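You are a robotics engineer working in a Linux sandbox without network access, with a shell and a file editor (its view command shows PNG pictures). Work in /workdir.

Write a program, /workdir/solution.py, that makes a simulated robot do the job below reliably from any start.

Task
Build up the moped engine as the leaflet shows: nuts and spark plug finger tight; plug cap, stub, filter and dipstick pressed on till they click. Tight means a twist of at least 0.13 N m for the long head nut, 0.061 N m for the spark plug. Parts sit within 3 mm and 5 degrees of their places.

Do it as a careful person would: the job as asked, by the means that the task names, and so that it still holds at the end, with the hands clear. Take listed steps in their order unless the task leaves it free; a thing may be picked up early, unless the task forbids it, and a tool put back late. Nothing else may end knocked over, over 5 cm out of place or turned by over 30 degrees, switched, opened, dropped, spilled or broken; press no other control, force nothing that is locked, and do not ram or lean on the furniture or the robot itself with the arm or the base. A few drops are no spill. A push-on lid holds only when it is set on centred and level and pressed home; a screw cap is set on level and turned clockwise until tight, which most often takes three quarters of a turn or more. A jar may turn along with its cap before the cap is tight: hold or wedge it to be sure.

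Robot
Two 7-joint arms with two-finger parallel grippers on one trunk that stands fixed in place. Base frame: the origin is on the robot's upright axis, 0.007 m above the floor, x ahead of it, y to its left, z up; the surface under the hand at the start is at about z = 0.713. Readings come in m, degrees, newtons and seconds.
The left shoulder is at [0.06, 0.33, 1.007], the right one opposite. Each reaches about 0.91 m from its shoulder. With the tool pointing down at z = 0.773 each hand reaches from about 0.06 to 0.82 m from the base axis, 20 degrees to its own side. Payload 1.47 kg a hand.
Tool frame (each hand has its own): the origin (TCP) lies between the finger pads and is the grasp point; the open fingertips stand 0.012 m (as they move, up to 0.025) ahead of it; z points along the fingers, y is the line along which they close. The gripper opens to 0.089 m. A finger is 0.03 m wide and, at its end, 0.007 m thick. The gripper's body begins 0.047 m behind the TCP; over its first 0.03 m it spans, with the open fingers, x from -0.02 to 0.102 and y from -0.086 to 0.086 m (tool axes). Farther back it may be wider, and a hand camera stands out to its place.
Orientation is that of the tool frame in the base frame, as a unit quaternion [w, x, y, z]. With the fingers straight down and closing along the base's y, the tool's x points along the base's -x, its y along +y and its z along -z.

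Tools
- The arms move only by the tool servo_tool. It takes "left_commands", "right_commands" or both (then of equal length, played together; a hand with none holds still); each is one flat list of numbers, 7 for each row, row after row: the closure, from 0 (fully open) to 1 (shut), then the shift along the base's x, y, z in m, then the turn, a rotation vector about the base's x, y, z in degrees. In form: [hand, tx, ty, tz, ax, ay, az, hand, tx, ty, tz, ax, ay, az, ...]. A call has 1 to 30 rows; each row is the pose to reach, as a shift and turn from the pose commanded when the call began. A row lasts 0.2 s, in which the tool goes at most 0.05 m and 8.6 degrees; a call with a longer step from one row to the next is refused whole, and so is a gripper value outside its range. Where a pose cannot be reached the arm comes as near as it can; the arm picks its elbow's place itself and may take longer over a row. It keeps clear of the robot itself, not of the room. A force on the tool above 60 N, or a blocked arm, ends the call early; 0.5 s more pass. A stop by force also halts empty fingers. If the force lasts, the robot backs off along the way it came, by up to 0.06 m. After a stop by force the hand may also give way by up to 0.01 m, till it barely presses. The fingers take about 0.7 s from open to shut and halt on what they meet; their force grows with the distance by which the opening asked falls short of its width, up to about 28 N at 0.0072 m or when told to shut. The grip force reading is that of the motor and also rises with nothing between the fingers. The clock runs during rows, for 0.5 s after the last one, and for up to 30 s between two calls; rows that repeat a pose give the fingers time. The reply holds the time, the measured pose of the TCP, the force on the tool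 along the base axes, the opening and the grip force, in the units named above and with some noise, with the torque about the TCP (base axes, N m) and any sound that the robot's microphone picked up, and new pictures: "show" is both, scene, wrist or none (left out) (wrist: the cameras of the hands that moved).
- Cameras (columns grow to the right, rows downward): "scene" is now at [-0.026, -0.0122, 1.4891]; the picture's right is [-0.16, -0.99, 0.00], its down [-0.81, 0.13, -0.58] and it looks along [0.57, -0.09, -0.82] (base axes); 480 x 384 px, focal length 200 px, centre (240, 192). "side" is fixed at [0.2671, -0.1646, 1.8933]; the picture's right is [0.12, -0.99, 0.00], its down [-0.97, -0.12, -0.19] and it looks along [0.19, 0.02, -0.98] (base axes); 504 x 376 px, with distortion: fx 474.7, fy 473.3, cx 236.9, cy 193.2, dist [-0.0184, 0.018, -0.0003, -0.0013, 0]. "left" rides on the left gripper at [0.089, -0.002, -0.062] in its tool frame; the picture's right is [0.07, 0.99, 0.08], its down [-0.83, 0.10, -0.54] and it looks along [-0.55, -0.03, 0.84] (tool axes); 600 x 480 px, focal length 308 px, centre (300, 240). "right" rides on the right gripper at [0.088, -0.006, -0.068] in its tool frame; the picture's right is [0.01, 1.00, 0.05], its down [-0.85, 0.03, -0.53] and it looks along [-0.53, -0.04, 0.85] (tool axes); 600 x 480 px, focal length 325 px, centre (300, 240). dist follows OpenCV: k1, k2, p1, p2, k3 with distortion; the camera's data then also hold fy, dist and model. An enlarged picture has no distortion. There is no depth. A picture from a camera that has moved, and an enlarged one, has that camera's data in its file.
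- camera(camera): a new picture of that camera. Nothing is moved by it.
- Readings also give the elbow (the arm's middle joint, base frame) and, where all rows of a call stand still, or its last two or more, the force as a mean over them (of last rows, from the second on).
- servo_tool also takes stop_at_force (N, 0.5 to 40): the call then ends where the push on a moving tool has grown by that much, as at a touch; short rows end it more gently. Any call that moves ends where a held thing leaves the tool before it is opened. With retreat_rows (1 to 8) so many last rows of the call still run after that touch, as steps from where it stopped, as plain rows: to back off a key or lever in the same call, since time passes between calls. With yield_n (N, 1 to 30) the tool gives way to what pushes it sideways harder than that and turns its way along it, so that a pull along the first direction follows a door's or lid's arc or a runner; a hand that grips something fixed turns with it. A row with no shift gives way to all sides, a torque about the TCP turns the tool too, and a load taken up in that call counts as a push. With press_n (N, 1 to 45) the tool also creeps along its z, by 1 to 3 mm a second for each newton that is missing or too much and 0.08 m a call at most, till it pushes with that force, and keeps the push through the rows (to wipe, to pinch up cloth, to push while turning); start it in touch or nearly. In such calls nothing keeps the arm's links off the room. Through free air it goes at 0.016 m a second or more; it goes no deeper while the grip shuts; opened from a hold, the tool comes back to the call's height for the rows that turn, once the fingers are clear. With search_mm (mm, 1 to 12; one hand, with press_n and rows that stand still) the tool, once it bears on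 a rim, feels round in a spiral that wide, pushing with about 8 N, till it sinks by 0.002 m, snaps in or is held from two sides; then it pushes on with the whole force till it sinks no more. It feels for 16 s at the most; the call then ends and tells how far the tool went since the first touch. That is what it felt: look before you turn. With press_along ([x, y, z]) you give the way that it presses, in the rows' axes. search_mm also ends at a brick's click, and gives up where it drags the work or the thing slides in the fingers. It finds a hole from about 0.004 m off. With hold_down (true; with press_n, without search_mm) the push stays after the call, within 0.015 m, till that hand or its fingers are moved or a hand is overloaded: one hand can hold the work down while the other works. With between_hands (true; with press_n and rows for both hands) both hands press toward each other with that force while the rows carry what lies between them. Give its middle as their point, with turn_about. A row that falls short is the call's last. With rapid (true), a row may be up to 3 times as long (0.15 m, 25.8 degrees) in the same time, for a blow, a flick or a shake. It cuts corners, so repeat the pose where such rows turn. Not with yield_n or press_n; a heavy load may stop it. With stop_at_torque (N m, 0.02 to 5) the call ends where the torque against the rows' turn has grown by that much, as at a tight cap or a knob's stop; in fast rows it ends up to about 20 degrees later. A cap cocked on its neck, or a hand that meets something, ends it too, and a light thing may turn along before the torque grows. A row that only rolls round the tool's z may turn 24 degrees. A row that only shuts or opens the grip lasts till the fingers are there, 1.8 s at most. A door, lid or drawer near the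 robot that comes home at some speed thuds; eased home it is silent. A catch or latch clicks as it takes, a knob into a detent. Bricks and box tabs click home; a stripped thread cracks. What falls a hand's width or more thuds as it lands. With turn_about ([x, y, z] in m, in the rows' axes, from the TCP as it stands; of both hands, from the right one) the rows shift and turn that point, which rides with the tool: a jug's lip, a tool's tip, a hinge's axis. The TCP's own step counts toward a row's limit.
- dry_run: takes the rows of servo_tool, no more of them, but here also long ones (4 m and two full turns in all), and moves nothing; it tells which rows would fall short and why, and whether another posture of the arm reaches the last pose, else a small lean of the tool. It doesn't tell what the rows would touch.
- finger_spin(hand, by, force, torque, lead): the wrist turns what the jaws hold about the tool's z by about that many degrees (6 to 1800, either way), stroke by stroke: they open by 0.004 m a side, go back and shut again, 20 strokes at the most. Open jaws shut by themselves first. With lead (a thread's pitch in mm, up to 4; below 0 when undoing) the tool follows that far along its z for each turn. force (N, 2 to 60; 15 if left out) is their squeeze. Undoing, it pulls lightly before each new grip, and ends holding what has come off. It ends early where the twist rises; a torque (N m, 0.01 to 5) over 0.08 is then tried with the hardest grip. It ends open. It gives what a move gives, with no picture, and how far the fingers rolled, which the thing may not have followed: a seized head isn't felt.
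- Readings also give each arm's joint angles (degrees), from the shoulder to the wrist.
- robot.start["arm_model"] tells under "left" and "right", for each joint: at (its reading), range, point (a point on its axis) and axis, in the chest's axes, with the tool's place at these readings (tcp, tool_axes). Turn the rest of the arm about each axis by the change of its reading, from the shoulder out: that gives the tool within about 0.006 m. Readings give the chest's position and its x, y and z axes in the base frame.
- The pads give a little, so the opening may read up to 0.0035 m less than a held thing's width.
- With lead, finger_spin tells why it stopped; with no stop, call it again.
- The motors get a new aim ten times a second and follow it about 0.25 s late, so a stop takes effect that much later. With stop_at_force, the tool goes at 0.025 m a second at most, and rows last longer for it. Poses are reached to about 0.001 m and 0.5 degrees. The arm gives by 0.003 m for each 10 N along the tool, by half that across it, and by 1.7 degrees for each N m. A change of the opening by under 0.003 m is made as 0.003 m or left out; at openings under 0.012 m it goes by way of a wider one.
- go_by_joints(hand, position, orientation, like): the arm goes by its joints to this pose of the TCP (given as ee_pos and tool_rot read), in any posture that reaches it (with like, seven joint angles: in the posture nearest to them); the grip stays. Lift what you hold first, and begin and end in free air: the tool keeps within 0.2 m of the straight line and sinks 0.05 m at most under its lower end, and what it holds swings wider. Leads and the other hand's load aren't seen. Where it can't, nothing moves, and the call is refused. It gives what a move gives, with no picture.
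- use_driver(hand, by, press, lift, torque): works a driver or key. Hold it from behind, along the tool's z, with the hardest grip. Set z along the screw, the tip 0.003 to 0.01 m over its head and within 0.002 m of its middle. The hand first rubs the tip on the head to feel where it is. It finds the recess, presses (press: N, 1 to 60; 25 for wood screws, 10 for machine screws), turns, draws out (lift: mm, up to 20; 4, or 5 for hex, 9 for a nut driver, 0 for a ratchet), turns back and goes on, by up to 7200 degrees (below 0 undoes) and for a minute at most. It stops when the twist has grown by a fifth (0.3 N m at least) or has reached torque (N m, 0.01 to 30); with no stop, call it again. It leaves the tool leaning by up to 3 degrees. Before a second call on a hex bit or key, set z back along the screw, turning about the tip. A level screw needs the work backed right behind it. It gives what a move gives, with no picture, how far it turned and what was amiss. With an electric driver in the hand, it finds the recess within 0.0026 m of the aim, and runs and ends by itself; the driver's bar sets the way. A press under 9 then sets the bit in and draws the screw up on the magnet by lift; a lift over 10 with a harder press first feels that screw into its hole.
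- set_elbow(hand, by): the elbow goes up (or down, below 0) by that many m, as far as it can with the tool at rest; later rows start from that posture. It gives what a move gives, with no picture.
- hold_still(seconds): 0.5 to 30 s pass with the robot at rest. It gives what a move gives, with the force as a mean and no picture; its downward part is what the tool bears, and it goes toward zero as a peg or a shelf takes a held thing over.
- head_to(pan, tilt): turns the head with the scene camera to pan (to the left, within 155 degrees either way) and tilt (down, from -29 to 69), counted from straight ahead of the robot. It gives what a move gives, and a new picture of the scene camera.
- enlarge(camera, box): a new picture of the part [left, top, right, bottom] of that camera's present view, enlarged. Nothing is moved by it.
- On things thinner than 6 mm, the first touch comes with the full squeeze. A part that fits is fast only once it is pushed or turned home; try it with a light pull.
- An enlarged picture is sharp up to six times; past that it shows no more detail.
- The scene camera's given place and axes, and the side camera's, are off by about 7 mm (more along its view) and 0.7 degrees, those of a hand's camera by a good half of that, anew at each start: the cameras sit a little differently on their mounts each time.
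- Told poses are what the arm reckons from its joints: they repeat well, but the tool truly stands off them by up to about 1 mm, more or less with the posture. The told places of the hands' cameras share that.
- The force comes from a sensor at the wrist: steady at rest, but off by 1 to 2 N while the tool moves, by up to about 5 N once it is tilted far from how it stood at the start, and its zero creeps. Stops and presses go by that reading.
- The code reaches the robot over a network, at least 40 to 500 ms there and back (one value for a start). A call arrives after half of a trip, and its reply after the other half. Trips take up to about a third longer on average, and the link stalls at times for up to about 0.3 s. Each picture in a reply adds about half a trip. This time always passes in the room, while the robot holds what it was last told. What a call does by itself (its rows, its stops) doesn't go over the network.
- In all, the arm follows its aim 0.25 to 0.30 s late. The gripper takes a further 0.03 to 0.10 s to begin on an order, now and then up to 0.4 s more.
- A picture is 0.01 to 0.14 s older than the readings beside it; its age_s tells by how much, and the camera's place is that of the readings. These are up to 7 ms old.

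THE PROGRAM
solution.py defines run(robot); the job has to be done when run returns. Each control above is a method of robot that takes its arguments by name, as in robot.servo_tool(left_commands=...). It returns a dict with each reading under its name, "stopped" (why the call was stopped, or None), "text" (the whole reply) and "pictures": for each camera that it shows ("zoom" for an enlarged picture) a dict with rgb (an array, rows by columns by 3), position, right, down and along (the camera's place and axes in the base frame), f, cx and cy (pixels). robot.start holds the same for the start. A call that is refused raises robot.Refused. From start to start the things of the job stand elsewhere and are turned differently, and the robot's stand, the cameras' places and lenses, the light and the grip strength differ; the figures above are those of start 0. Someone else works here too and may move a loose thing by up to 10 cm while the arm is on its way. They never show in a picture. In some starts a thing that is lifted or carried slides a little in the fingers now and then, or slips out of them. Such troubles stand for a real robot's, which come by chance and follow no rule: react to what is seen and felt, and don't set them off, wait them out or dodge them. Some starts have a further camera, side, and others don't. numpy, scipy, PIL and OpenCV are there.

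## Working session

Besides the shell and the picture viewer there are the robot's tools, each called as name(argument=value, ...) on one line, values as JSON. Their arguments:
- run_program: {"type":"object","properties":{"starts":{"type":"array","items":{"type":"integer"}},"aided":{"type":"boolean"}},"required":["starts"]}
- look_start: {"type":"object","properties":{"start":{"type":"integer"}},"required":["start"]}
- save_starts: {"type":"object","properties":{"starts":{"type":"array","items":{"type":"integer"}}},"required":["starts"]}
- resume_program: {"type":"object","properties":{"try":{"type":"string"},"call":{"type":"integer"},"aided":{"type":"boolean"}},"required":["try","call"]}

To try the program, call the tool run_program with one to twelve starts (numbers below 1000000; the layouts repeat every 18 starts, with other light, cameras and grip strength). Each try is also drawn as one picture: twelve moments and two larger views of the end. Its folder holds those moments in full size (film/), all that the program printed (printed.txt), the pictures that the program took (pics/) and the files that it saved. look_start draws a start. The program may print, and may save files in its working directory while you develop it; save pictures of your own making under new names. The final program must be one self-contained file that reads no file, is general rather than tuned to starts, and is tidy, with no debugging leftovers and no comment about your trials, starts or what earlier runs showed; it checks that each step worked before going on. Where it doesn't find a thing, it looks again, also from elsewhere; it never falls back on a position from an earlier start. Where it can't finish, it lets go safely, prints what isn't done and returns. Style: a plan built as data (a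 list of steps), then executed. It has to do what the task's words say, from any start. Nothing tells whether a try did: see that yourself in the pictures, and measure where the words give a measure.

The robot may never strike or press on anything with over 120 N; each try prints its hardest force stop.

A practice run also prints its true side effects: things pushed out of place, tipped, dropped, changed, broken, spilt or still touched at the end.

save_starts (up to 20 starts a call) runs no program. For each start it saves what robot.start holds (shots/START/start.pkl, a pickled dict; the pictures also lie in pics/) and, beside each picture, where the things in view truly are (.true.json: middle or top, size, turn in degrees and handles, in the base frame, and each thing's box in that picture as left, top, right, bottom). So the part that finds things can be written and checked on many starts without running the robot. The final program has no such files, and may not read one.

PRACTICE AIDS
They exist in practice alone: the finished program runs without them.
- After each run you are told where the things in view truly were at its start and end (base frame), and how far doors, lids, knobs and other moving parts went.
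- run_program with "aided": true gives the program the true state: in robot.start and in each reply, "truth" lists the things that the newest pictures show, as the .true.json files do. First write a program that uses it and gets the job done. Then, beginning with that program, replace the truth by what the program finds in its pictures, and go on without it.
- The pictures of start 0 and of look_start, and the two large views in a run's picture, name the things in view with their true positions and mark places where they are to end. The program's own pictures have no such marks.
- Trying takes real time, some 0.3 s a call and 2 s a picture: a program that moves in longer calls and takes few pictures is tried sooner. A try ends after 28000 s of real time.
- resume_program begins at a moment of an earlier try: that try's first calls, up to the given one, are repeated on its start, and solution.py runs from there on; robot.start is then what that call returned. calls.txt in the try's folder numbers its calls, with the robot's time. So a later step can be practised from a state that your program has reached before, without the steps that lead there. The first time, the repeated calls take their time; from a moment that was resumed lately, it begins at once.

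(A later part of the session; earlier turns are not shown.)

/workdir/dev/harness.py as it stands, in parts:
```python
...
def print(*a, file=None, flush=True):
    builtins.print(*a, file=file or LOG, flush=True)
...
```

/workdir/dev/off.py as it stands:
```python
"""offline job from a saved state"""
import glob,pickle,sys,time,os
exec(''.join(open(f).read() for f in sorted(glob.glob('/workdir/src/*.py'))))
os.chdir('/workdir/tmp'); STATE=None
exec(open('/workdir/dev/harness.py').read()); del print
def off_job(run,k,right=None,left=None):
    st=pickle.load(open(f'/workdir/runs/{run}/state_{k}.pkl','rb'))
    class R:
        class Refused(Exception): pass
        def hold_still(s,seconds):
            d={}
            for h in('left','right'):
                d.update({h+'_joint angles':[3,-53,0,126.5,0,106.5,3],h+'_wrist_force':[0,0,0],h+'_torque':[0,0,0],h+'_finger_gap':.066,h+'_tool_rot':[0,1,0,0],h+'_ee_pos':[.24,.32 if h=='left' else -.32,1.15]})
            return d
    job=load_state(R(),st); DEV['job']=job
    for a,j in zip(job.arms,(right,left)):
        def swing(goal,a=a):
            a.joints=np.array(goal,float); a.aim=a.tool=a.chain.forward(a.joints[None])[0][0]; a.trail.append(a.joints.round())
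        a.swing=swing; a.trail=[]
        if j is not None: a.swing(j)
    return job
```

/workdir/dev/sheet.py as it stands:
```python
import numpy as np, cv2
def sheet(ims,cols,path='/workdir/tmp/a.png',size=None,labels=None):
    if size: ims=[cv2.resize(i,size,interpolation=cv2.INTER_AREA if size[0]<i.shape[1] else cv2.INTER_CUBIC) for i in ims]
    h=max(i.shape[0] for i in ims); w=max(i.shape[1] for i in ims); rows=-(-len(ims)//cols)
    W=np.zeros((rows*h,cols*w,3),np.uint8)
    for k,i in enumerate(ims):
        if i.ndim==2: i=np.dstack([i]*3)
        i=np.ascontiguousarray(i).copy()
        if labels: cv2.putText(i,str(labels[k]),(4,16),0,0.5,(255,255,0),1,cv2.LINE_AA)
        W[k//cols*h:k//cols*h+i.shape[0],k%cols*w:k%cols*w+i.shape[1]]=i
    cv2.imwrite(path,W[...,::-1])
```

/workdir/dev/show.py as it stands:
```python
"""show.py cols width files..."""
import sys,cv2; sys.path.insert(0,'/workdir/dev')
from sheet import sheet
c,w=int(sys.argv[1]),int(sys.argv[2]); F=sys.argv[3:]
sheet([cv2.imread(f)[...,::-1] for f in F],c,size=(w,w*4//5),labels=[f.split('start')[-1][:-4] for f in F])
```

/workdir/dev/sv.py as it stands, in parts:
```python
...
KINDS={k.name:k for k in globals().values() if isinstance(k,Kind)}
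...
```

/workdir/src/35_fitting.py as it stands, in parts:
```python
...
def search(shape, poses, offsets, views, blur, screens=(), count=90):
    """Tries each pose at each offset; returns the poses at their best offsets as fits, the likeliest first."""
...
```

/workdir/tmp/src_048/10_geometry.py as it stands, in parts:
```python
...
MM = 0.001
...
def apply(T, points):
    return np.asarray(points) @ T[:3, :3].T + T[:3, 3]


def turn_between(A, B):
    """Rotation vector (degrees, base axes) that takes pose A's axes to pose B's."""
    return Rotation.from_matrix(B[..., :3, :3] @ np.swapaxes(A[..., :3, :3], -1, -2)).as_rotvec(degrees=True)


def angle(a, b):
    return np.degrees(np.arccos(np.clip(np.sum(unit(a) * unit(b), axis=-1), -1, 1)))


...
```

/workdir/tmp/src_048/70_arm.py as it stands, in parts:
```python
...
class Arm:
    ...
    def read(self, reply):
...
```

run_program(starts=[18,20,22,24,27,29], aided=true)

```text
start 18: the program ran to its end; ended at 656 s after 328 calls; force stops 0; side effects: none; picture: runs/049_start18/film.png
truly, at the start (base frame, m): base gasket middle [0.379, 0.221, 0.729], turned 72.0 degrees; finned cylinder barrel middle [0.395, -0.002, 0.747], turned 68.0 degrees; copper head gasket middle [0.362, 0.108, 0.729], turned -100.0 degrees; cylinder head middle [0.551, 0.169, 0.73], turned 130.0 degrees; thick washer middle [0.354, -0.354, 0.732], turned -71.0 degrees; thick washer middle [0.358, -0.401, 0.732], turned -102.0 degrees; thick washer middle [0.36, -0.449, 0.732], turned -68.0 degrees; thick washer middle [0.362, -0.497, 0.732], turned -72.0 degrees; long head nut middle [0.501, -0.26, 0.72], turned 113.0 degrees; long head nut middle [0.423, -0.149, 0.72], turned -57.0 degrees; long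 head nut middle [0.657, -0.553, 0.72], turned -27.0 degrees; long head nut middle [0.395, -0.22, 0.72], turned -37.0 degrees; spark plug middle [0.539, -0.504, 0.722], turned 178.0 degrees; spark plug cap middle [0.346, -0.248, 0.724], turned 56.0 degrees; intake stub middle [0.69, -0.128, 0.728], turned -50.0 degrees; air filter middle [0.626, -0.27, 0.737], turned 147.0 degrees
truly, at the end (base frame, m): base gasket middle [0.538, -0.061, 0.818], turned 88.0 degrees; finned cylinder barrel middle [0.538, -0.061, 0.853], turned 88.0 degrees; copper head gasket middle [0.539, -0.061, 0.888], turned -92.0 degrees; cylinder head middle [0.539, -0.061, 0.906], turned -92.0 degrees; thick washer middle [0.354, -0.354, 0.732], turned -71.0 degrees; thick washer middle [0.358, -0.401, 0.732], turned -102.0 degrees; thick washer middle [0.36, -0.449, 0.732], turned -68.0 degrees; thick washer middle [0.362, -0.497, 0.732], turned -72.0 degrees; long head nut middle [0.501, -0.26, 0.72], turned 113.0 degrees; long head nut middle [0.423, -0.149, 0.72], turned -57.0 degrees; long head nut middle [0.657, -0.553, 0.72], turned -27.0 degrees; long head nut middle [0.395, -0.22, 0.72], turned -37.0 degrees; spark plug middle [0.539, -0.504, 0.722], turned 178.0 degrees; spark plug cap middle [0.346, -0.248, 0.724], turned 56.0 degrees; intake stub middle [0.69, -0.128, 0.728], turned -50.0 degrees; air filter middle [0.626, -0.27, 0.737], turned 147.0 degrees

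start 20: the program ran to its end; ended at 1196 s after 608 calls; force stops 1, the hardest at 60 N; side effects: none; picture: runs/049_start20/film.png
truly, at the start (base frame, m): base gasket middle [0.346, 0.353, 0.741], turned 95.0 degrees; finned cylinder barrel middle [0.322, 0.095, 0.758], turned 178.0 degrees; copper head gasket middle [0.321, 0.256, 0.741], turned 69.0 degrees; cylinder head middle [0.532, 0.339, 0.741], turned 13.0 degrees; thick washer middle [0.304, -0.113, 0.743], turned 89.0 degrees; thick washer middle [0.297, -0.159, 0.743], turned 83.0 degrees; thick washer middle [0.291, -0.204, 0.743], turned 65.0 degrees; thick washer middle [0.284, -0.251, 0.743], turned 107.0 degrees; long head nut middle [0.297, 0.005, 0.731], turned 103.0 degrees; long head nut middle [0.586, -0.325, 0.731], turned -122.0 degrees; long head nut middle [0.509, -0.122, 0.731], turned 58.0 degrees; long head nut middle [0.302, -0.347, 0.731], turned 58.0 degrees; spark plug middle [0.238, -0.108, 0.733], turned -16.0 degrees; spark plug cap middle [0.591, -0.071, 0.735], turned -176.0 degrees; intake stub middle [0.612, -0.26, 0.739], turned -129.0 degrees; air filter middle [0.637, 0.09, 0.748], turned -55.0 degrees
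truly, at the end (base frame, m): base gasket middle [0.484, 0.117, 0.827], turned -96.0 degrees; finned cylinder barrel middle [0.483, 0.118, 0.861], turned -96.0 degrees; copper head gasket middle [0.483, 0.117, 0.895], turned 84.0 degrees; cylinder head middle [0.546, 0.175, 0.76], turned -30.0 degrees; thick washer middle [0.304, -0.113, 0.743], turned 89.0 degrees; thick washer middle [0.297, -0.159, 0.743], turned 83.0 degrees; thick washer middle [0.291, -0.204, 0.743], turned 65.0 degrees; thick washer middle [0.284, -0.251, 0.743], turned 107.0 degrees; long head nut middle [0.297, 0.005, 0.731], turned 103.0 degrees; long head nut middle [0.586, -0.325, 0.731], turned -122.0 degrees; long head nut middle [0.509, -0.122, 0.731], turned 58.0 degrees; long head nut middle [0.302, -0.347, 0.731], turned 58.0 degrees; spark plug middle [0.238, -0.108, 0.733], turned -16.0 degrees; spark plug cap middle [0.591, -0.071, 0.735], turned -176.0 degrees; intake stub middle [0.612, -0.26, 0.739], turned -129.0 degrees; air filter middle [0.637, 0.09, 0.748], turned -55.0 degrees

start 22: the program ran to its end; ended at 3120 s after 1445 calls; force stops 0; side effects: none; picture: runs/049_start22/film.png
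truly, at the start (base frame, m): base gasket middle [0.452, -0.048, 0.735], turned 82.0 degrees; finned cylinder barrel middle [0.459, 0.064, 0.75], turned -119.0 degrees; copper head gasket middle [0.451, -0.157, 0.735], turned -81.0 degrees; cylinder head middle [0.648, 0.425, 0.734], turned -110.0 degrees; thick washer middle [0.445, 0.316, 0.736], turned 94.0 degrees; thick washer middle [0.436, 0.274, 0.736], turned 98.0 degrees; thick washer middle [0.427, 0.233, 0.736], turned -94.0 degrees; thick washer middle [0.42, 0.189, 0.736], turned 63.0 degrees; long head nut middle [0.728, -0.098, 0.725], turned -142.0 degrees; long head nut middle [0.525, -0.163, 0.725], turned -88.0 degrees; long head nut middle [0.667, -0.348, 0.725], turned 21.0 degrees; long head nut middle [0.745, -0.185, 0.725], turned -55.0 degrees; spark plug middle [0.461, -0.326, 0.727], turned 134.0 degrees; spark plug cap middle [0.586, -0.323, 0.729], turned -174.0 degrees; intake stub middle [0.666, -0.138, 0.733], turned 69.0 degrees; air filter middle [0.705, 0.111, 0.741], turned -93.0 degrees
truly, at the end (base frame, m): base gasket middle [0.595, 0.104, 0.814], turned 96.0 degrees; finned cylinder barrel middle [0.575, 0.298, 0.75], turned 120.0 degrees; copper head gasket middle [0.451, -0.157, 0.735], turned -81.0 degrees; cylinder head middle [0.648, 0.425, 0.734], turned -110.0 degrees; thick washer middle [0.445, 0.316, 0.736], turned 94.0 degrees; thick washer middle [0.436, 0.274, 0.736], turned 98.0 degrees; thick washer middle [0.427, 0.233, 0.736], turned -94.0 degrees; thick washer middle [0.42, 0.189, 0.736], turned 63.0 degrees; long head nut middle [0.728, -0.098, 0.725], turned -142.0 degrees; long head nut middle [0.525, -0.163, 0.725], turned -88.0 degrees; long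 head nut middle [0.667, -0.348, 0.725], turned 21.0 degrees; long head nut middle [0.745, -0.185, 0.725], turned -55.0 degrees; spark plug middle [0.461, -0.326, 0.727], turned 134.0 degrees; spark plug cap middle [0.586, -0.323, 0.729], turned -174.0 degrees; intake stub middle [0.666, -0.138, 0.733], turned 69.0 degrees; air filter middle [0.705, 0.111, 0.741], turned -93.0 degrees

start 24: the program ran to its end; ended at 572 s after 280 calls; force stops 0; side effects: none; picture: runs/049_start24/film.png
truly, at the start (base frame, m): base gasket middle [0.409, 0.309, 0.73], turned -71.0 degrees; finned cylinder barrel middle [0.361, 0.17, 0.748], turned 145.0 degrees; copper head gasket middle [0.386, 0.417, 0.73], turned 114.0 degrees; cylinder head middle [0.547, 0.326, 0.73], turned -109.0 degrees; thick washer middle [0.342, -0.02, 0.732], turned 70.0 degrees; thick washer middle [0.332, -0.065, 0.732], turned -117.0 degrees; thick washer middle [0.32, -0.11, 0.732], turned 63.0 degrees; thick washer middle [0.31, -0.156, 0.732], turned -105.0 degrees; long head nut middle [0.408, -0.158, 0.721], turned -26.0 degrees; long head nut middle [0.399, 0.016, 0.721], turned -127.0 degrees; long head nut middle [0.604, 0.037, 0.721], turned 3.0 degrees; long head nut middle [0.586, -0.059, 0.721], turned -63.0 degrees; spark plug middle [0.648, 0.122, 0.722], turned 84.0 degrees; spark plug cap middle [0.566, -0.351, 0.724], turned 99.0 degrees; intake stub middle [0.345, 0.055, 0.729], turned -118.0 degrees; air filter middle [0.674, -0.23, 0.737], turned -112.0 degrees
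truly, at the end (base frame, m): base gasket middle [0.503, 0.127, 0.817], turned -92.0 degrees; finned cylinder barrel middle [0.503, 0.127, 0.852], turned -92.0 degrees; copper head gasket middle [0.504, 0.127, 0.886], turned 88.0 degrees; cylinder head middle [0.501, 0.128, 0.904], turned -92.0 degrees; thick washer middle [0.342, -0.02, 0.732], turned 70.0 degrees; thick washer middle [0.332, -0.065, 0.732], turned -117.0 degrees; thick washer middle [0.32, -0.11, 0.732], turned 63.0 degrees; thick washer middle [0.31, -0.156, 0.732], turned -105.0 degrees; long head nut middle [0.408, -0.158, 0.721], turned -26.0 degrees; long head nut middle [0.399, 0.016, 0.721], turned -127.0 degrees; spark plug middle [0.648, 0.122, 0.722], turned 84.0 degrees; spark plug cap middle [0.566, -0.351, 0.724], turned 99.0 degrees; intake stub middle [0.345, 0.055, 0.729], turned -118.0 degrees; air filter middle [0.674, -0.23, 0.737], turned -112.0 degrees; oil dipstick middle [0.436, -0.349, 0.725], turned -95.0 degrees; leaflet middle [0.823, 0.087, 0.839], turned -87.0 degrees

start 27: the program ran to its end; ended at 664 s after 310 calls; force stops 0; side effects: none; picture: runs/049_start27/film.png
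truly, at the start (base frame, m): base gasket middle [0.493, -0.323, 0.743], turned 100.0 degrees; finned cylinder barrel middle [0.472, 0.03, 0.758], turned -175.0 degrees; copper head gasket middle [0.467, -0.219, 0.743], turned -80.0 degrees; cylinder head middle [0.723, 0.374, 0.741], turned -146.0 degrees; thick washer middle [0.587, 0.368, 0.743], turned 53.0 degrees; thick washer middle [0.565, 0.326, 0.743], turned 40.0 degrees; thick washer middle [0.542, 0.285, 0.743], turned 63.0 degrees; thick washer middle [0.522, 0.245, 0.743], turned -114.0 degrees; long head nut middle [0.76, -0.297, 0.732], turned -63.0 degrees; long head nut middle [0.571, -0.408, 0.732], turned 64.0 degrees; long head nut middle [0.433, -0.454, 0.732], turned 154.0 degrees; long head nut middle [0.73, -0.485, 0.732], turned 46.0 degrees; spark plug middle [0.441, -0.128, 0.734], turned -9.0 degrees; spark plug cap middle [0.724, -0.363, 0.735], turned 16.0 degrees; intake stub middle [0.451, -0.05, 0.74], turned -164.0 degrees; air filter middle [0.655, -0.264, 0.748], turned 157.0 degrees
truly, at the end (base frame, m): base gasket middle [0.632, 0.008, 0.826], turned 83.0 degrees; finned cylinder barrel middle [0.632, 0.008, 0.86], turned 83.0 degrees; copper head gasket middle [0.632, 0.007, 0.893], turned 83.0 degrees; cylinder head middle [0.632, 0.009, 0.91], turned 83.0 degrees; thick washer middle [0.587, 0.368, 0.743], turned 53.0 degrees; long head nut middle [0.76, -0.297, 0.732], turned -63.0 degrees; long head nut middle [0.571, -0.408, 0.732], turned 64.0 degrees; long head nut middle [0.433, -0.454, 0.732], turned 154.0 degrees; long head nut middle [0.73, -0.485, 0.732], turned 46.0 degrees; spark plug middle [0.441, -0.128, 0.734], turned -9.0 degrees; spark plug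 cap middle [0.724, -0.363, 0.735], turned 16.0 degrees; intake stub middle [0.451, -0.05, 0.74], turned -164.0 degrees; air filter middle [0.655, -0.264, 0.748], turned 157.0 degrees; oil dipstick middle [0.673, -0.161, 0.741], turned 143.0 degrees; leaflet middle [0.943, 0.018, 0.868], turned -99.0 degrees; drilled wooden block middle [0.567, -0.262, 0.745], turned -69.0 degrees

start 29: the program ran to its end; ended at 2320 s after 1079 calls; force stops 0; side effects: none; picture: runs/049_start29/film.png
truly, at the start (base frame, m): base gasket middle [0.315, 0.262, 0.736], turned -76.0 degrees; finned cylinder barrel middle [0.44, 0.23, 0.75], turned 5.0 degrees; copper head gasket middle [0.34, 0.163, 0.736], turned -76.0 degrees; cylinder head middle [0.63, 0.399, 0.734], turned 56.0 degrees; thick washer middle [0.35, -0.221, 0.736], turned -93.0 degrees; thick washer middle [0.347, -0.265, 0.736], turned -93.0 degrees; thick washer middle [0.345, -0.309, 0.736], turned -93.0 degrees; thick washer middle [0.343, -0.352, 0.736], turned -93.0 degrees; long head nut middle [0.548, -0.328, 0.725], turned 106.0 degrees; long head nut middle [0.467, -0.341, 0.725], turned -52.0 degrees; long head nut middle [0.393, 0.039, 0.725], turned 100.0 degrees; long head nut middle [0.403, -0.03, 0.725], turned -63.0 degrees; spark plug middle [0.421, -0.211, 0.727], turned -120.0 degrees; spark plug cap middle [0.406, -0.105, 0.728], turned -125.0 degrees; intake stub middle [0.575, -0.415, 0.732], turned 88.0 degrees; air filter middle [0.649, -0.037, 0.741], turned -31.0 degrees
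truly, at the end (base frame, m): base gasket middle [0.503, 0.067, 0.815], turned -84.0 degrees; finned cylinder barrel middle [0.522, 0.098, 0.88], turned 88.0 degrees; copper head gasket middle [0.34, 0.163, 0.736], turned -76.0 degrees; cylinder head middle [0.63, 0.399, 0.734], turned 56.0 degrees; thick washer middle [0.35, -0.221, 0.736], turned -93.0 degrees; thick washer middle [0.347, -0.265, 0.736], turned -93.0 degrees; thick washer middle [0.345, -0.309, 0.736], turned -93.0 degrees; thick washer middle [0.343, -0.352, 0.736], turned -93.0 degrees; long head nut middle [0.548, -0.328, 0.725], turned 106.0 degrees; long head nut middle [0.467, -0.341, 0.725], turned -52.0 degrees; long head nut middle [0.393, 0.039, 0.725], turned 100.0 degrees; long head nut middle [0.403, -0.03, 0.725], turned -63.0 degrees; spark plug middle [0.421, -0.211, 0.727], turned -120.0 degrees; spark plug cap middle [0.406, -0.105, 0.728], turned -125.0 degrees; intake stub middle [0.575, -0.415, 0.732], turned 88.0 degrees; air filter middle [0.649, -0.037, 0.741], turned -31.0 degrees
```

```bash
cd /workdir && for s in 18 24 27; do echo == $s; sed -n '/^STEP 1/,$p' runs/049_start$s/log.txt | grep -E "^STEP|MODE|TIP|DROPP|Setback|aside|plan|again|lies|leads|gripped|TROUBLE" | cut -c1-130 | tr '\n' ';' | tr -s ' '; echo; done
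```

```text
== 18
STEP 1 cylinder barrel call 95 t 225.7 real 305;MODE 1; TIP [-1. 0. 0.] 0; gripped 59.8 [ 0.2 -0.7 0.4]; n0123_015_again 0.66 [0.7 0.2 0.4] ; lies 89.8 0.3; TIP [-0. 1. 0.] 90; gripped 66.0 [-0.4 -0.2 0.4];TIPPED 138; plan None; aside 90 90 1.47 left 20; gripped 65.6 [ 0.6 0.2 -0.2]; n0163_024_again 0.62 [0.3 0.9 0.3] ; lies 89.3 0.5; plan (np.float64(2.9), 'left', 0, 89); aside 89 0 0.9 left 10; gripped 59.8 [-0.1 -0.3 0.2]; n0189_029_again 0.66 [-0.6 0.2 3.1] ; lies 90.0 2.8; plan (np.float64(0.93), 'left', 54, 36); gripped 59.8 [-0.2 0.1 0.6];STEP 2 copper head gasket call 218 t 460.6 real 507; plan (np.float64(0.11), 'right', 0, 0); gripped 58.0 [ 0. -0.1 0.1];STEP 3 cylinder head call 250 t 523.7 real 567;MODE 0; TIP [-1. 0. 0.] 0; gripped 59.8 [ 0.6 -0.4 0.4];TIPPED 274; n0285_052_again 0.60 [0.6 0. 0.7] ; lies 90.0 0.6; plan (np.float64(1.0), 'left', 54, 36); gripped 59.8 [-0.1 -0. 0.1];
== 24
STEP 1 cylinder barrel call 91 t 210.4 real 216;MODE 3; gripped 59.9 [ 0.2 -0.1 0.3]; DROPPED;TIPPED 109; n0115_013_again 0.85 [-0.3 1.3 -9.2] ; lies 90.2 2.7; plan None; aside 90 90 0.56 left 54; gripped 65.9 [ 0.1 -0.2 0.3]; n0138_018_again 0.70 [-2.6 2.7 1.8] ; lies 89.2 2.0; plan (np.float64(1.81), 'left', 10, 79); gripped 59.9 [-0.1 -0.3 0. ];STEP 2 copper head gasket call 166 t 362.7 real 351; plan (np.float64(0.34), 'left', 10, 10); gripped 57.9 [ 0.2 -0. -0.1];STEP 3 cylinder head call 194 t 414.0 real 405;MODE 0; TIP [-1. 0. 0.] 0; gripped 59.9 [ 0.2 -0.1 -0.5];TIPPED 213; plan (np.float64(0.83), 'left', 54, 36); gripped 59.9 [0.1 0.1 0.5];Setback: the cylinder head slipped out.; n0235_043_again 0.09 [-14.9 -24.1 -32.5] ; lies 178.8 0.8; leads [(np.float64(0.57), array([0.846, 0.446, 0.714])), (np.float64(0.29), array([0.604, 0.141, 0.747])), (np.float64(0.26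), ar; n0252_045_again 0.89 [1.2 1.4 0.8] ; lies 0.8 0.3; plan (np.float64(0.63), 'left', 30, 30); gripped 59.9 [-0.3 -0.2 -0.1];
== 27
STEP 1 cylinder barrel call 88 t 201.3 real 223;MODE 0; TIP [1. 0. 0.] 0; gripped 60.1 [-0.1 -0.2 0.5];TIPPED 110; plan (np.float64(1.1), 'left', 42, 48); gripped 60.1 [-0. 0.8 0. ];STEP 2 copper head gasket call 141 t 309.4 real 319; plan (np.float64(0.33), 'right', 10, 10); gripped 58.1 [-0.3 0.2 -0.2];STEP 3 cylinder head call 170 t 368.2 real 379;MODE 2; TIP [-1. 0. 0.] 0; gripped 60.1 [ 0.1 -0. 0.1]; CANNOT TIP;TIPPED 193; plan (np.float64(0.98), 'left', 54, 36); gripped 60.1 [-0.3 0.5 -0.4];Setback: the cylinder head sticks.;Setback: the cylinder head sticks.;Setback: the cylinder head sticks.;Setback: the cylinder head sticks.; n0282_054_again 0.84 [-4.2 -5.1 3.6] ; lies 0.5 206.4; plan (np.float64(0.65), 'left', 20, 20); gripped 60.1 [ 0.2 -0. 0.7];
```

```bash
cd /workdir && for s in 22 29; do echo == $s; sed -n '/^STEP 1/,$p' runs/049_start$s/log.txt | sed 's/np.float64//g; s/array//g' | cut -c1-150 | head -60 | tr '\n' ';' | tr -s ' '; echo; done;  sed -n '/^STEP 3/,$p' runs/049_start20/log.txt | sed 's/np.float64//g; s/array//g' | cut -c1-150 | head -70 | tr '\n' ';' | tr -s ' '
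```

```text
== 22
STEP 1 cylinder barrel call 87 t 204.3 real 339;MODE 2; n0092_010_locate 0.92 [ 0.1 -0.4 -0. ] ; TIP [-1. 0. 0.] 0; n0096_011_hover 0.85 [-0.2 -0.5 0.7] ; gripped 59.7 [ 0.2 -0.3 0.6]; n0102_012_grip 0.93 [ 0. 0.1 -0.7] [ 0. 0.2 -0. ]; n0105_013_grip 0.93 [ 0.3 0. -0.5] [ 0.1 -0.3 0. ]; [106] row 18 (left hand): F; n0112_014_locate 0.08 [ 1.5 -0.2 0. ] ; n0115_015_again 0.16 [1.4 0.2 2.4] ; lies 89.6 2.5; POSTURE [51.774, 0.14, 0.0, 120.348, -33.198, 76.582, 124.658] [35.4, 0.2, 16.5, 120.3, -33.2, 76.6, 124.6]; leads [((0.31), ([ 0.4 , -0.066, 0.782])), ((0.3), ([0.426, 0.275, 0.782])), ((0.22), ([ 0.555, -0.259, 0.748]))]; n0127_016_locate 0.06 [ 2.3 -6.9 0. ] ; n0130_017_again 0.12 [26.2 20.3 9. ] ; lies 177.2 7.3; n0133_018_locate 0.07 [6.6 3.2 0. ] ; n0136_019_again 0.16 [ 8. 15.7 0.4] ; lies 176.9 -1.6; n0140_020_locate 0.09 [ 0.4 -1. 0. ] ; n0143_021_again 0.24 [14.3 16.9 9.2] ; lies 180.0 6.3; leads [((0.42), ([0.573, 0.266, 0.765])), ((0.32), ([ 0.451, -0.15 , 0.782])), ((0.27), ([ 0.455, -0.039, 0.782]))]; n0186_022_locate 0.05 [-0.2 -1.9 0. ] ; n0189_023_again 0.10 [0.3 2.4 9. ] ; lies 89.8 8.8; n0193_024_locate 0.00 [ 6.1 -6.4 0. ] ; n0196_025_again 0.02 [-5. -3.2 -1.4] ; lies 176.1 -3.6; n0199_026_locate 0.05 [-2.9 4.2 0. ] ; n0202_027_again 0.25 [ 0.7 -0.3 3.8] ; lies 175.6 1.1;Setback: no cylinder barrel is to be seen.; leads [((0.3), ([0.412, 0.205, 0.782])), ((0.29), ([ 0.452, -0.04 , 0.782])), ((0.22), ([ 0.503, -0.131, 0.782]))]; n0217_028_locate 0.03 [3.2 1.1 0. ] ; n0220_029_again 0.17 [24.7 20.7 -3.2] ; lies 90.5 -0.8; n0224_030_locate 0.07 [-3.9 1.7 -0. ] ; n0227_031_again 0.14 [-25.7 -13.3 -1.5] ; lies 2.6 -3.0; n0231_032_locate 0.10 [2.7 5.7 0. ] ; n0235_033_again 0.13 [28. 24.4 -2.8] ; lies 89.2 -4.4; POSTURE [-15.2, -13.252,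 12.55, 129.741, -54.351, -11.006, 13.463] [-11.2, -13.7, 10.7, 132.4, -39.9, -11.0, -0.7]; leads [((0.36), ([0.573, 0.267, 0.765])), ((0.27), ([0.467, 0.234, 0.748])), ((0.23), ([ 0.641, -0.218, 0.748]))]; n0274_034_locate 0.18 [ 8.7 -8.1 0. ] ; n0277_035_again 0.17 [-18.5 4.6 5.3] ; lies 91.1 4.1; n0281_036_locate 0.16 [-3.9 -0.2 0. ] ; n0285_037_again 0.13 [-6.7 3.9 17.6] ; lies 89.7 0.5; n0289_038_locate 0.05 [ 0.3 -2.4 0. ] ; n0292_039_again 0.63 [-0.1 -0.6 2.5] ; lies 89.7 2.0; TIP [-0. 0. -1.] 0; n0296_040_hover 0.52 [ 0.2 -2.3 -0.1] ; gripped 60.1 [0.7 0.2 0.4]; n0302_041_grip 0.80 [-0.2 0. 2.6] [ 1.7 0.2 -0.1]; n0305_042_grip 0.71 [-0.1 -0.1 0. ] [ 0.2 -0. 0. ];
== 29
STEP 1 cylinder barrel call 90 t 220.0 real 280;MODE 1; n0096_010_locate 0.97 [-0. -0.3 0. ] ; TIP [-1. 0. 0.] 0; n0099_011_hover 0.88 [ 1.9 0.1 -0.2] ; gripped 59.9 [-0. 0.6 0.4]; n0105_012_grip 0.69 [-0.1 0.1 0.5] [-0.3 0.2 0.1]; n0108_013_grip 0.83 [ 1.1 0.1 -0. ] [0.5 0.5 0.2]; [109] row 18 (left hand): F; n0115_014_locate 0.53 [-0.6 0.4 0. ] ; n0118_015_again 0.53 [-0.1 1.4 0.9] ; lies 89.9 0.3; leads [((0.57), ([ 0.526, -0.569, 0.748])), ((0.46), ([0.398, 0.409, 0.748])), ((0.3), ([ 0.54 , -0.143, 0.72 ]))]; n0131_016_locate 0.09 [1.5 6.5 0. ] ; n0134_017_again 0.15 [-27.5 -18.9 12. ] ; lies 0.5 8.7; n0138_018_locate 0.18 [-6.2 -3.5 0. ] ; n0141_019_again 0.71 [-13.2 -17.9 17.6] ; lies 89.9 -0.2; TIP [-0. 1. 0.] 90; n0145_020_hover 0.79 [ 1.7 3.5 -0. ] ; gripped 65.7 [ 0. -0.4 0.2]; n0151_021_grip 0.81 [-0.6 -0.7 0.1] [ 0.2 2.2 -0.2]; n0154_022_grip 0.86 [ 0.5 -0.2 0.1] [ 0.1 -0. 0. ]; [155] row 17 (left hand): F;TIPPED 157; n0160_023_locate 0.82 [-2.2 1.8 0. ] ; plan None; aside 90 90 2.23 left 10; n0164_024_hover 0.82 [-1.7 0.7 0.7] ; gripped 65.7 [-0.1 0.1 -0.5]; n0170_025_grip 0.82 [-0.3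 -0.6 0.1] [-0.1 0.4 -0.3]; [171] go_by_joints REFUSED it found no way there; nothing moved [ 0. 10. -21. 134. -32. 24. -105.] [([ 3., -53., 0., 126., -0., 106., ; [171] go_by_joints REFUSED it found no way there; nothing moved [ 1. 13. -20. 132. -93. -3. -87.] [([ 3., -53., 0., 126., -0., 106., 3.]), ; [173] go_by_joints REFUSED it found no way there; nothing moved [ 0. 10. -21. 134. -32. 24. -105.] [([ 3., -53., 0., 126., -0., 106., ; n0177_026_grip 0.72 [-0.1 0.1 -0.2] [-0.1 -0.2 -0. ]; [178] row 17 (left hand): F; n0184_027_locate 0.12 [ 0.7 -0.9 0. ] ; n0187_028_again 0.80 [ 0.5 -0.8 0.9] ; lies 89.9 0.9; plan ((1.1), 'left', 54, 36); n0192_029_hover 0.78 [-0.9 -0.3 0.5] ; gripped 60.5 [-0.1 -0.6 -0.2]; [199] go_by_joints REFUSED it found no way there; nothing moved [ 32. 19. 10. 97. 37. 30. -49.] [([ 3., -53., 0., 126., -0., 106., 3.]), ; n0202_030_grip 0.75 [ 8.3 -0.2 -0.2] [-0.6 10.3 -0.6]; n0203_031_engine -0.00 [ 1.2 -0.5 -0.8] ; [206] row 6 (left hand): F; low -3.5 felt [ 0.5 0.1 97. ]; n0207_032_grip 0.45 [-0.5 -0. 0.1] [-0.1 -0.4 0.1]; pushed [ 0.9 0.9 95.7]; n0213_033_engine 0.83 [ 0.3 -0.6 -0. ] ; n0213_034_after 0.40 [ 1.2 0.1 83.6] 0.8; [214] row 14 (left hand): F; shoved 12 [ 0.2 -0.6 101.3]; shoved 20 [ 1.5 -2.5 99.7]; shoved 28 [ 0.6 -4.9 93.9]; [218] row 4 (left hand): the held thing left the tool; shoved 36 [-1.8 2.4 74.4]; shoved 45 [ 7.1 22.6 40.7]; shoved 45 [ 9.3 30.5 27.3];
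STEP 3 cylinder head call 174 t 366.2 real 349;MODE 2; POSTURE [-14.692, 2.187, 0.0, 136.232, 30.683, 40.293, -98.121] [1.7, 2.5, -16.7, 135.9, 31.8, 41.1, -99.2]; n0178_031_locate 0.88 [0.6 0.4 0. ] ; TIP [-1. 0. 0.] 0; n0183_032_hover 0.01 [-4.3 2.1 -0. ] ;Setback: the cylinder head has been moved.; n0187_033_locate 0.05 [-4.1 0.5 0. ] ; n0190_034_again 0.20 [ 28.5 -30.8 36.9] ; lies 90.8 3.6; leads [((0.77), ([0.61 , 0.284, 0.726])), ((0.44), ([ 0.501, -0.015, 0.756])), ((0.4), ([ 0.475, -0.078, 0.756]))]; n0202_035_locate 0.92 [0.6 1.4 0. ] ; n0205_036_again 0.88 [0.6 1.4 0.3] ; lies 0.3 0.1; TIP [-1. 0. 0.] 0; n0208_037_hover 0.76 [ 1.7 -1.3 -0.1] ; gripped 60.1 [-0.4 0.2 0.3]; [213] row 7 (left hand): the held thing left the tool;Setback: the cylinder head slipped out.; n0217_038_locate 0.91 [-0.9 6.5 0. ] ; n0220_039_again 0.88 [-0.9 6.4 0.1] ; lies 0.4 -0.1; TIP [-1. 0. 0.] 0; n0223_040_hover 0.77 [ 1.7 -1.6 -0. ] ; gripped 60.1 [-0.1 0.4 0.4]; n0229_041_grip 0.62 [-1.9 0.1 2.3] [-0.1 -0.5 0.1]; [230] go_by_joints REFUSED it found no way there; nothing moved [ -23. 16. 0. 131. 85. 69. -145.] [([ 3., -53., 0., 127., 0., 106., ; [230] stopped (left hand): the held thing left the tool;Setback: the cylinder head slipped out.; n0235_042_locate 0.12 [-4.7 -8.2 0. ] ; n0238_043_again 0.13 [ 8.7 -26.4 -32. ] ; lies 3.2 -2.3; leads [((0.59), ([0.556, 0.194, 0.756])), ((0.28), ([ 0.568, -0.025, 0.758])), ((0.26), ([ 0.553, -0.269, 0.756]))]; n0251_044_locate 0.51 [ 0.2 -0.7 0. ] ; n0255_045_again 0.48 [-0. -0.6 0.5] ; lies 90.0 -0.0; n0259_046_locate 0.09 [-6.3 2.1 0. ] ; n0264_047_again 0.11 [15.9 -9. 0.8] ; lies 2.3 -0.8; n0268_048_locate 0.09 [ 0. -8.9 0. ] ; n0272_049_again 0.20 [-17.8 12.1 -14.3] ; lies 175.1 -4.3; leads [((0.44), ([0.556, 0.193, 0.756])), ((0.32), ([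 0.726, -0.193, 0.774])), ((0.23), ([ 0.273, -0.224, 0.774]))]; n0311_050_locate 0.14 [2.4 4.2 0. ] ; n0314_051_again 0.06 [ -2.7 22.6 -18.1] ; lies 92.0 -0.4; n0318_052_locate 0.49 [-2.1 -0.1 0. ] ; n0321_053_again 0.47 [-2.4 -1.4 1.5] ; lies 86.9 0.4; n0325_054_locate 0.00 [-6.1 -4.7 0. ] ; n0329_055_again 0.11 [ 5.4 5.2 -34.1] ; lies 179.0 -2.6;Setback: no cylinder head is to be seen.; leads [((0.28), ([ 0.581, -0.547, 0.756])), ((0.27), ([ 0.291, -0.133, 0.774])), ((0.26), ([ 0.562, -0.49 , 0.774]))]; n0343_056_locate 0.07 [ 7.6 -9.2 0. ] ; n0346_057_again 0.24 [-22.6 -10.3 -9.4] ; lies 168.5 -1.5; n0349_058_locate 0.04 [-0. 1.8 0. ] ; n0352_059_again 0.00 [-11.8 -22.4 0.1] ; lies 91.7 -0.7; n0355_060_locate 0.13 [-6.7 -8.6 0. ] ; n0358_061_again 0.06 [ 1.8 -28.7 3.4] ; lies 90.0 3.1; POSTURE [-21.829, -40.157, 0.0, 131.309, -70.082, 29.753, 58.312] [1.4, -41.5, -12.5, 130.2, -81.6, 43.3, 62.5]; leads [((0.51), ([0.556, 0.193, 0.756])), ((0.24), ([0.264, 0.611, 0.774])), ((0.2), ([ 0.278, -0.182, 0.774]))]; n0401_062_locate 0.23 [-2.2 -8.7 0. ] ; n0404_063_again 0.25 [-28.7 12.4 -26.4] ; lies 171.9 0.6; n0408_064_locate 0.06 [4. 4.8 0. ] ; n0411_065_again 0.02 [-4.9 7. -0.5] ;
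```

```bash
cd /workdir && R=runs/049_start; python dev/show.py 4 450 ${R}22/n0112_014_locate.jpg ${R}22/n0115_015_again.jpg ${R}29/n0118_015_again.jpg ${R}20/n0255_045_again.jpg ${R}29/n0202_030_grip.jpg ${R}29/n0203_031_engine.jpg ${R}29/n0207_032_grip.jpg ${R}29/n0213_034_after.jpg;  sed -n '/^TIPPED 193/,$p' runs/049_start27/log.txt | sed 's/np.float64//g; s/array//g' | cut -c1-150 | head -48 | tr '\n' ';' | tr -s ' '
```

```text
TIPPED 193; n0196_037_locate 0.58 [-0.1 0.1 0. ] ; plan ((0.98), 'left', 54, 36); n0200_038_hover 0.63 [-0.6 -0. 0.1] ; gripped 60.1 [-0.3 0.5 -0.4]; [206] go_by_joints REFUSED it found no way there; nothing moved [19. 31. 0. 60. 35. 82. 99.] [([ 3., -53., 0., 127., 0., 106., 3.]), ([ 2.,; n0209_039_grip 0.44 [ 3.7 -0. -1.6] [ 0.2 -0.1 0. ]; n0210_040_engine 0.76 [-0.1 0. -0.4] ; [213] row 3 (left hand): F; low 2.0 felt [ 0.5 0.1 40.9]; n0214_041_grip 0.56 [9.1 0. 6.7] [-0.1 12.4 -0. ]; n0217_042_grip 0.71 [1. 0.1 1.5] [-0. 2.7 -0. ]; n0218_043_engine 0.75 [-0.2 0.3 -0.8] ; [221] row 6 (left hand): F; low -3.5 felt [ 0.5 0.7 33.8]; n0222_044_grip 0.68 [ 0.1 -0. 0.1] [-0.2 -0.2 -0.2]; pushed [ 1. 0.9 33.7]; n0228_045_engine 0.33 [-5.4 -2.8 1.5] ; n0228_046_after 0.41 [ 1.2 -0.2 35.8] 0.2; [229] row 19 (left hand): F; shoved 12 [ 2.8 1.8 36.9]; shoved 20 [ 3.1 1.4 36.6]; shoved 28 [ 4.4 1.4 36.2]; shoved 36 [ 3.9 1.5 36.4]; [234] row 15 (left hand): the arm was blocked; shoved 45 [ 4.7 1.4 36.7]; [235] row 15 (left hand): the arm was blocked (hand on something outside); shoved 45 [ 6.4 1.2 36.8]; eased [ 6.2 1.2 36.8];Setback: the cylinder head sticks.; n0240_047_engine 0.81 [-0.2 0.4 -0.6] ; n0240_048_after 0.29 [-1.1 -0.6 32.8] 0.7; [241] row 20 (left hand): F; shoved 12 [-2.1 -1.5 38.7]; shoved 20 [-2.3 -1.5 38.7]; shoved 28 [-0.5 -0.6 38.6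]; shoved 36 [-1.1 -0.9 38.6]; [246] row 15 (left hand): the arm was blocked; shoved 45 [-0.6 -0.8 39.1]; [247] row 1 (left hand): the held thing left the tool; shoved 45 [-0.2 -0.9 39.2]; eased [-0.1 -0.7 39.2];Setback: the cylinder head sticks.; n0253_049_engine 0.79 [ 0. -0.3 -0.9] ; n0253_050_after 0.31 [ 0.3 -0.5 38.5] 0.5; [254] row 19 (left hand): F; shoved 12 [-0.3 0.1 39.2]; shoved 20 [ 0.2 -1.2 38.9];
```

View /workdir/tmp/a.png

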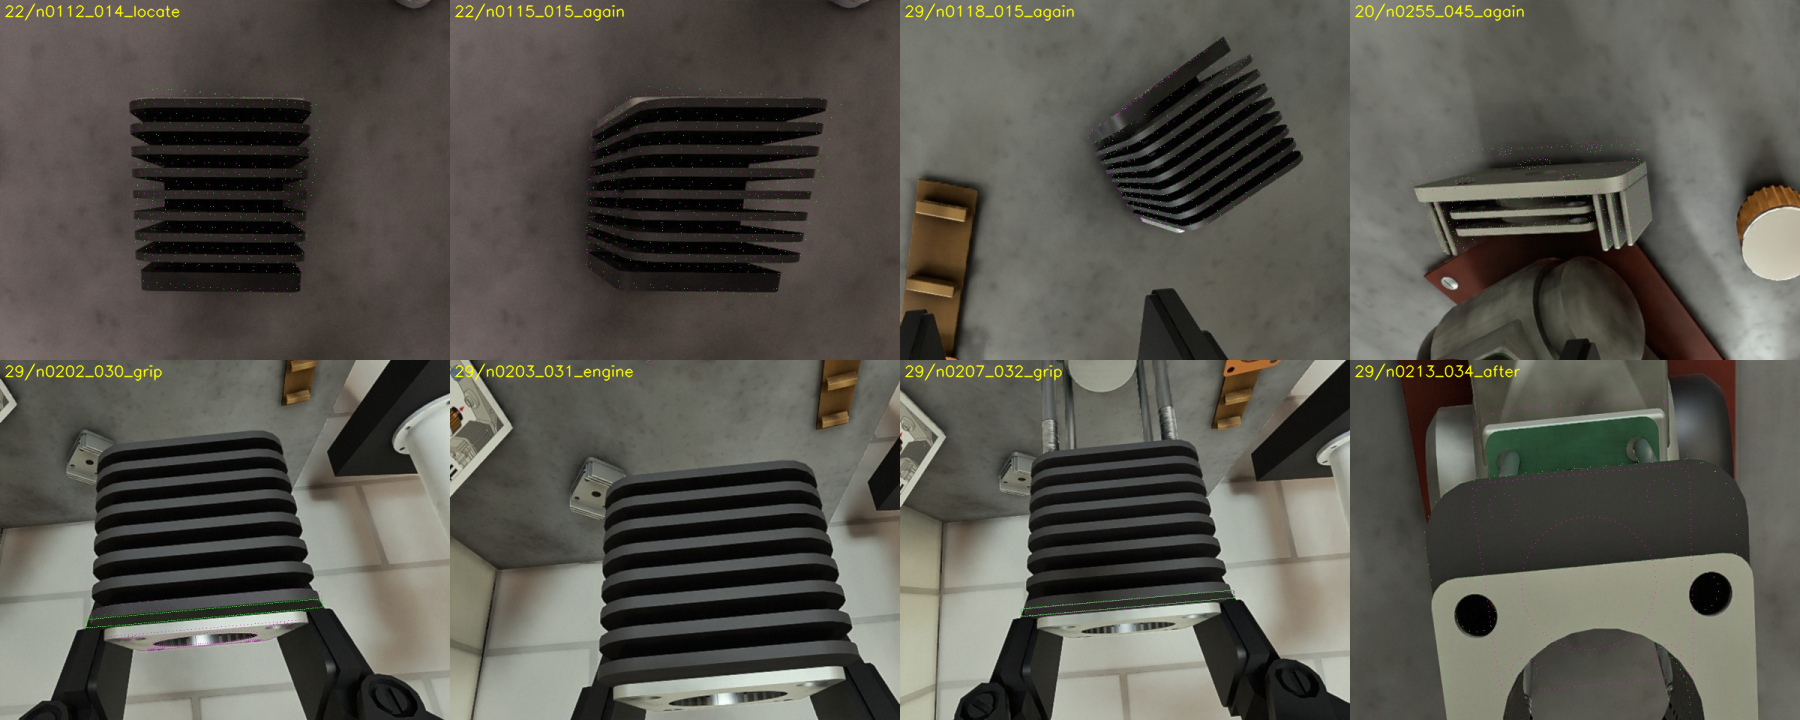

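```bash
cd /workdir && for d in runs/03[0-9]_* ; do n=$(grep -c "slipped out" $d/log.txt 2>/dev/null); [ -n "$n" ] && echo -n "${d#runs/}:$(grep -c '^STEP' $d/log.txt):$(grep 'slipped out' $d/log.txt | sed 's/Setback: the //; s/ slipped out.//; s/cylinder //' | tr '\n' ',') "; done; echo; cat > tmp/t3.py <<'EOF'
exec(open('/workdir/dev/sv.py').read())
for f in sorted(glob.glob('/workdir/runs/03[3-9]_*/n*grip.pkl')):
    if int(os.path.basename(f)[1:5])>330: continue
    d=pickle.load(open(f,'rb'))
    if d['kind'] in ('cylinder barrel','cylinder head','base gasket','copper head gasket'):
        e=apply(inv(d['pose']),d['views'][0]['camera'][:3,3])-KINDS[d['kind']].ring[1]*MM*Z
        el=90-angle(e,Z)
        if el<33: print(f[14:-4],d['kind'],round(el),round(d['fit'][1],2),turn_between(d['pose'],d['fit'][0]).round(1))
EOF
python tmp/t3.py
```

```text
030_start59:0: 031_start41:0: 032_start59:5: 032_start64:5: 033_start41:1:base gasket, 034_start41:3: 035_start72:17: 035_start73:15: 035_start75:15:barrel,head nut,intake stub,intake stub, 035_start76:17:barrel, 035_start77:17:base gasket,head nut, 035_start81:14:head,head nut, 035_start82:17:washer,head nut, 035_start84:1: 035_start89:17: 037_start73:0: 038_start101:17: 038_start103:17:head nut,head nut,head nut, 038_start104:17: 038_start105:17: 038_start106:17:head nut,intake stub, 038_start92:17: 038_start96:17:washer, 038_start97:17: 038_start98:17: 039_start105:0: 
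035_start75/n0127_015_grip cylinder barrel 32 0.82 [ 0.2  0.1 -0.1]
035_start75/n0132_017_grip cylinder barrel 31 0.73 [ 0.1 -0.1  0. ]
035_start89/n0163_030_grip cylinder head 29 0.64 [ 0.2 -0.   0.2]
035_start89/n0168_032_grip cylinder head 29 0.67 [ 0.1 -0.1  0.1]
038_start101/n0108_012_grip cylinder barrel 28 0.81 [0.  0.  0.2]
038_start101/n0113_014_grip cylinder barrel 28 0.71 [0.1 0.  0.1]
038_start103/n0065_003_grip base gasket 24 0.82 [ 1.8  0.2 -0.1]
038_start103/n0070_005_grip base gasket 24 0.64 [0.1 0.1 0.1]
038_start104/n0191_037_grip cylinder head 33 0.62 [ 0.2 -0.  -0.1]
038_start96/n0103_012_grip cylinder barrel 32 0.85 [-0.1 -0.4  0.1]
038_start96/n0108_014_grip cylinder barrel 32 0.78 [0.  0.1 0. ]
038_start98/n0065_003_grip base gasket 30 0.81 [-0.  -0.5 -0.2]
038_start98/n0070_005_grip base gasket 30 0.72 [-0.1 -0.   0. ]
```

```bash
cd /workdir && cat > tmp/t4.py <<'EOF'
import glob,re,ast,numpy as np
for f in sorted(glob.glob('/workdir/runs/0[234]*/log.txt')):
    L=open(f).read().split('\n'); 
    try: S={int(l.split()[0]):l for l in open(f[:-7]+'spy.txt')}
    except Exception: continue
    for i,l in enumerate(L):
        if 'slipped out' in l:
            m=[re.search(r'\[(\d+)\]',x) for x in L[max(0,i-3):i]]; m=[x for x in m if x]
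            if not m: continue
            n=int(m[-1].group(1))
            pos=lambda k:np.array(ast.literal_eval(re.search(r"'ee_pos': (\[.*?\])",S[k]).group(1)))
            gf=lambda k:float(re.search(r"'grasp_force': ([-\d.]+)",S[k]).group(1)) if 'grasp_force' in S[k] and S[k].split()[2] not in('enlarge','camera') else 99
            k=n-1
            while k-1 in S and gf(k-1)>8: k-=1
            try: print(f[14:-8],l[13:-13],S[n].split()[2],'calls',n-k,'dt',round(float(S[n].split()[1])-float(S[k].split()[1]),1),'moved',((pos(n)-pos(k))*1000).round())
            except Exception as e: print(f,n,e)
EOF
python tmp/t4.py
```

```text
025_start24  the head nut go_by_joints calls 3 dt 4.2 moved [ 19. 184. 228.]
025_start29  the spark plug servo_tool calls 1 dt 1.4 moved [ 0. -1. 22.]
026_start44  the cylinder barrel servo_tool calls 1 dt 2.5 moved [-1. -0. 29.]
029_start58  the copper head gasket go_by_joints calls 2 dt 3.7 moved [28. 47. 51.]
033_start41 base gasket servo_tool calls 1 dt 2.0 moved [-0. -0. 30.]
035_start75 cylinder barrel servo_tool calls 1 dt 1.8 moved [ 0. -0. 25.]
035_start75 head nut go_by_joints calls 4 dt 9.1 moved [ 47. -75. 382.]
035_start75 intake stub servo_tool calls 1 dt 2.7 moved [ 0.  0. 30.]
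035_start75 intake stub go_by_joints calls 3 dt 5.2 moved [-48. -67.  40.]
035_start76 cylinder barrel servo_tool calls 1 dt 2.3 moved [ 0.  0. 30.]
035_start77 base gasket go_by_joints calls 3 dt 4.8 moved [149. -25.  99.]
035_start77 head nut servo_tool calls 1 dt 1.4 moved [ 0.  0. 26.]
035_start81 cylinder head servo_tool calls 1 dt 2.4 moved [ 0.  1. 30.]
035_start81 head nut go_by_joints calls 2 dt 4.3 moved [26. 36. 53.]
035_start82 washer go_by_joints calls 2 dt 4.1 moved [123. 153. 150.]
035_start82 head nut go_by_joints calls 2 dt 3.8 moved [ 96.  83. 158.]
038_start103 head nut go_by_joints calls 3 dt 4.3 moved [ 60. -95.  45.]
038_start103 head nut servo_tool calls 1 dt 2.1 moved [ 0. -0. 31.]
038_start103 head nut go_by_joints calls 5 dt 9.8 moved [158.  97. 339.]
038_start106 head nut servo_tool calls 1 dt 1.9 moved [-0.  0. 30.]
038_start106 intake stub go_by_joints calls 3 dt 4.4 moved [ 92. 192.  98.]
038_start96 washer servo_tool calls 1 dt 2.3 moved [ 0. -1. 30.]
049_start20 cylinder head servo_tool calls 1 dt 1.9 moved [ 1.  0. 30.]
049_start20 cylinder head go_by_joints calls 3 dt 5.6 moved [-58. -23.  69.]
049_start24 cylinder head go_by_joints calls 3 dt 5.4 moved [-23. -66. 305.]
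```

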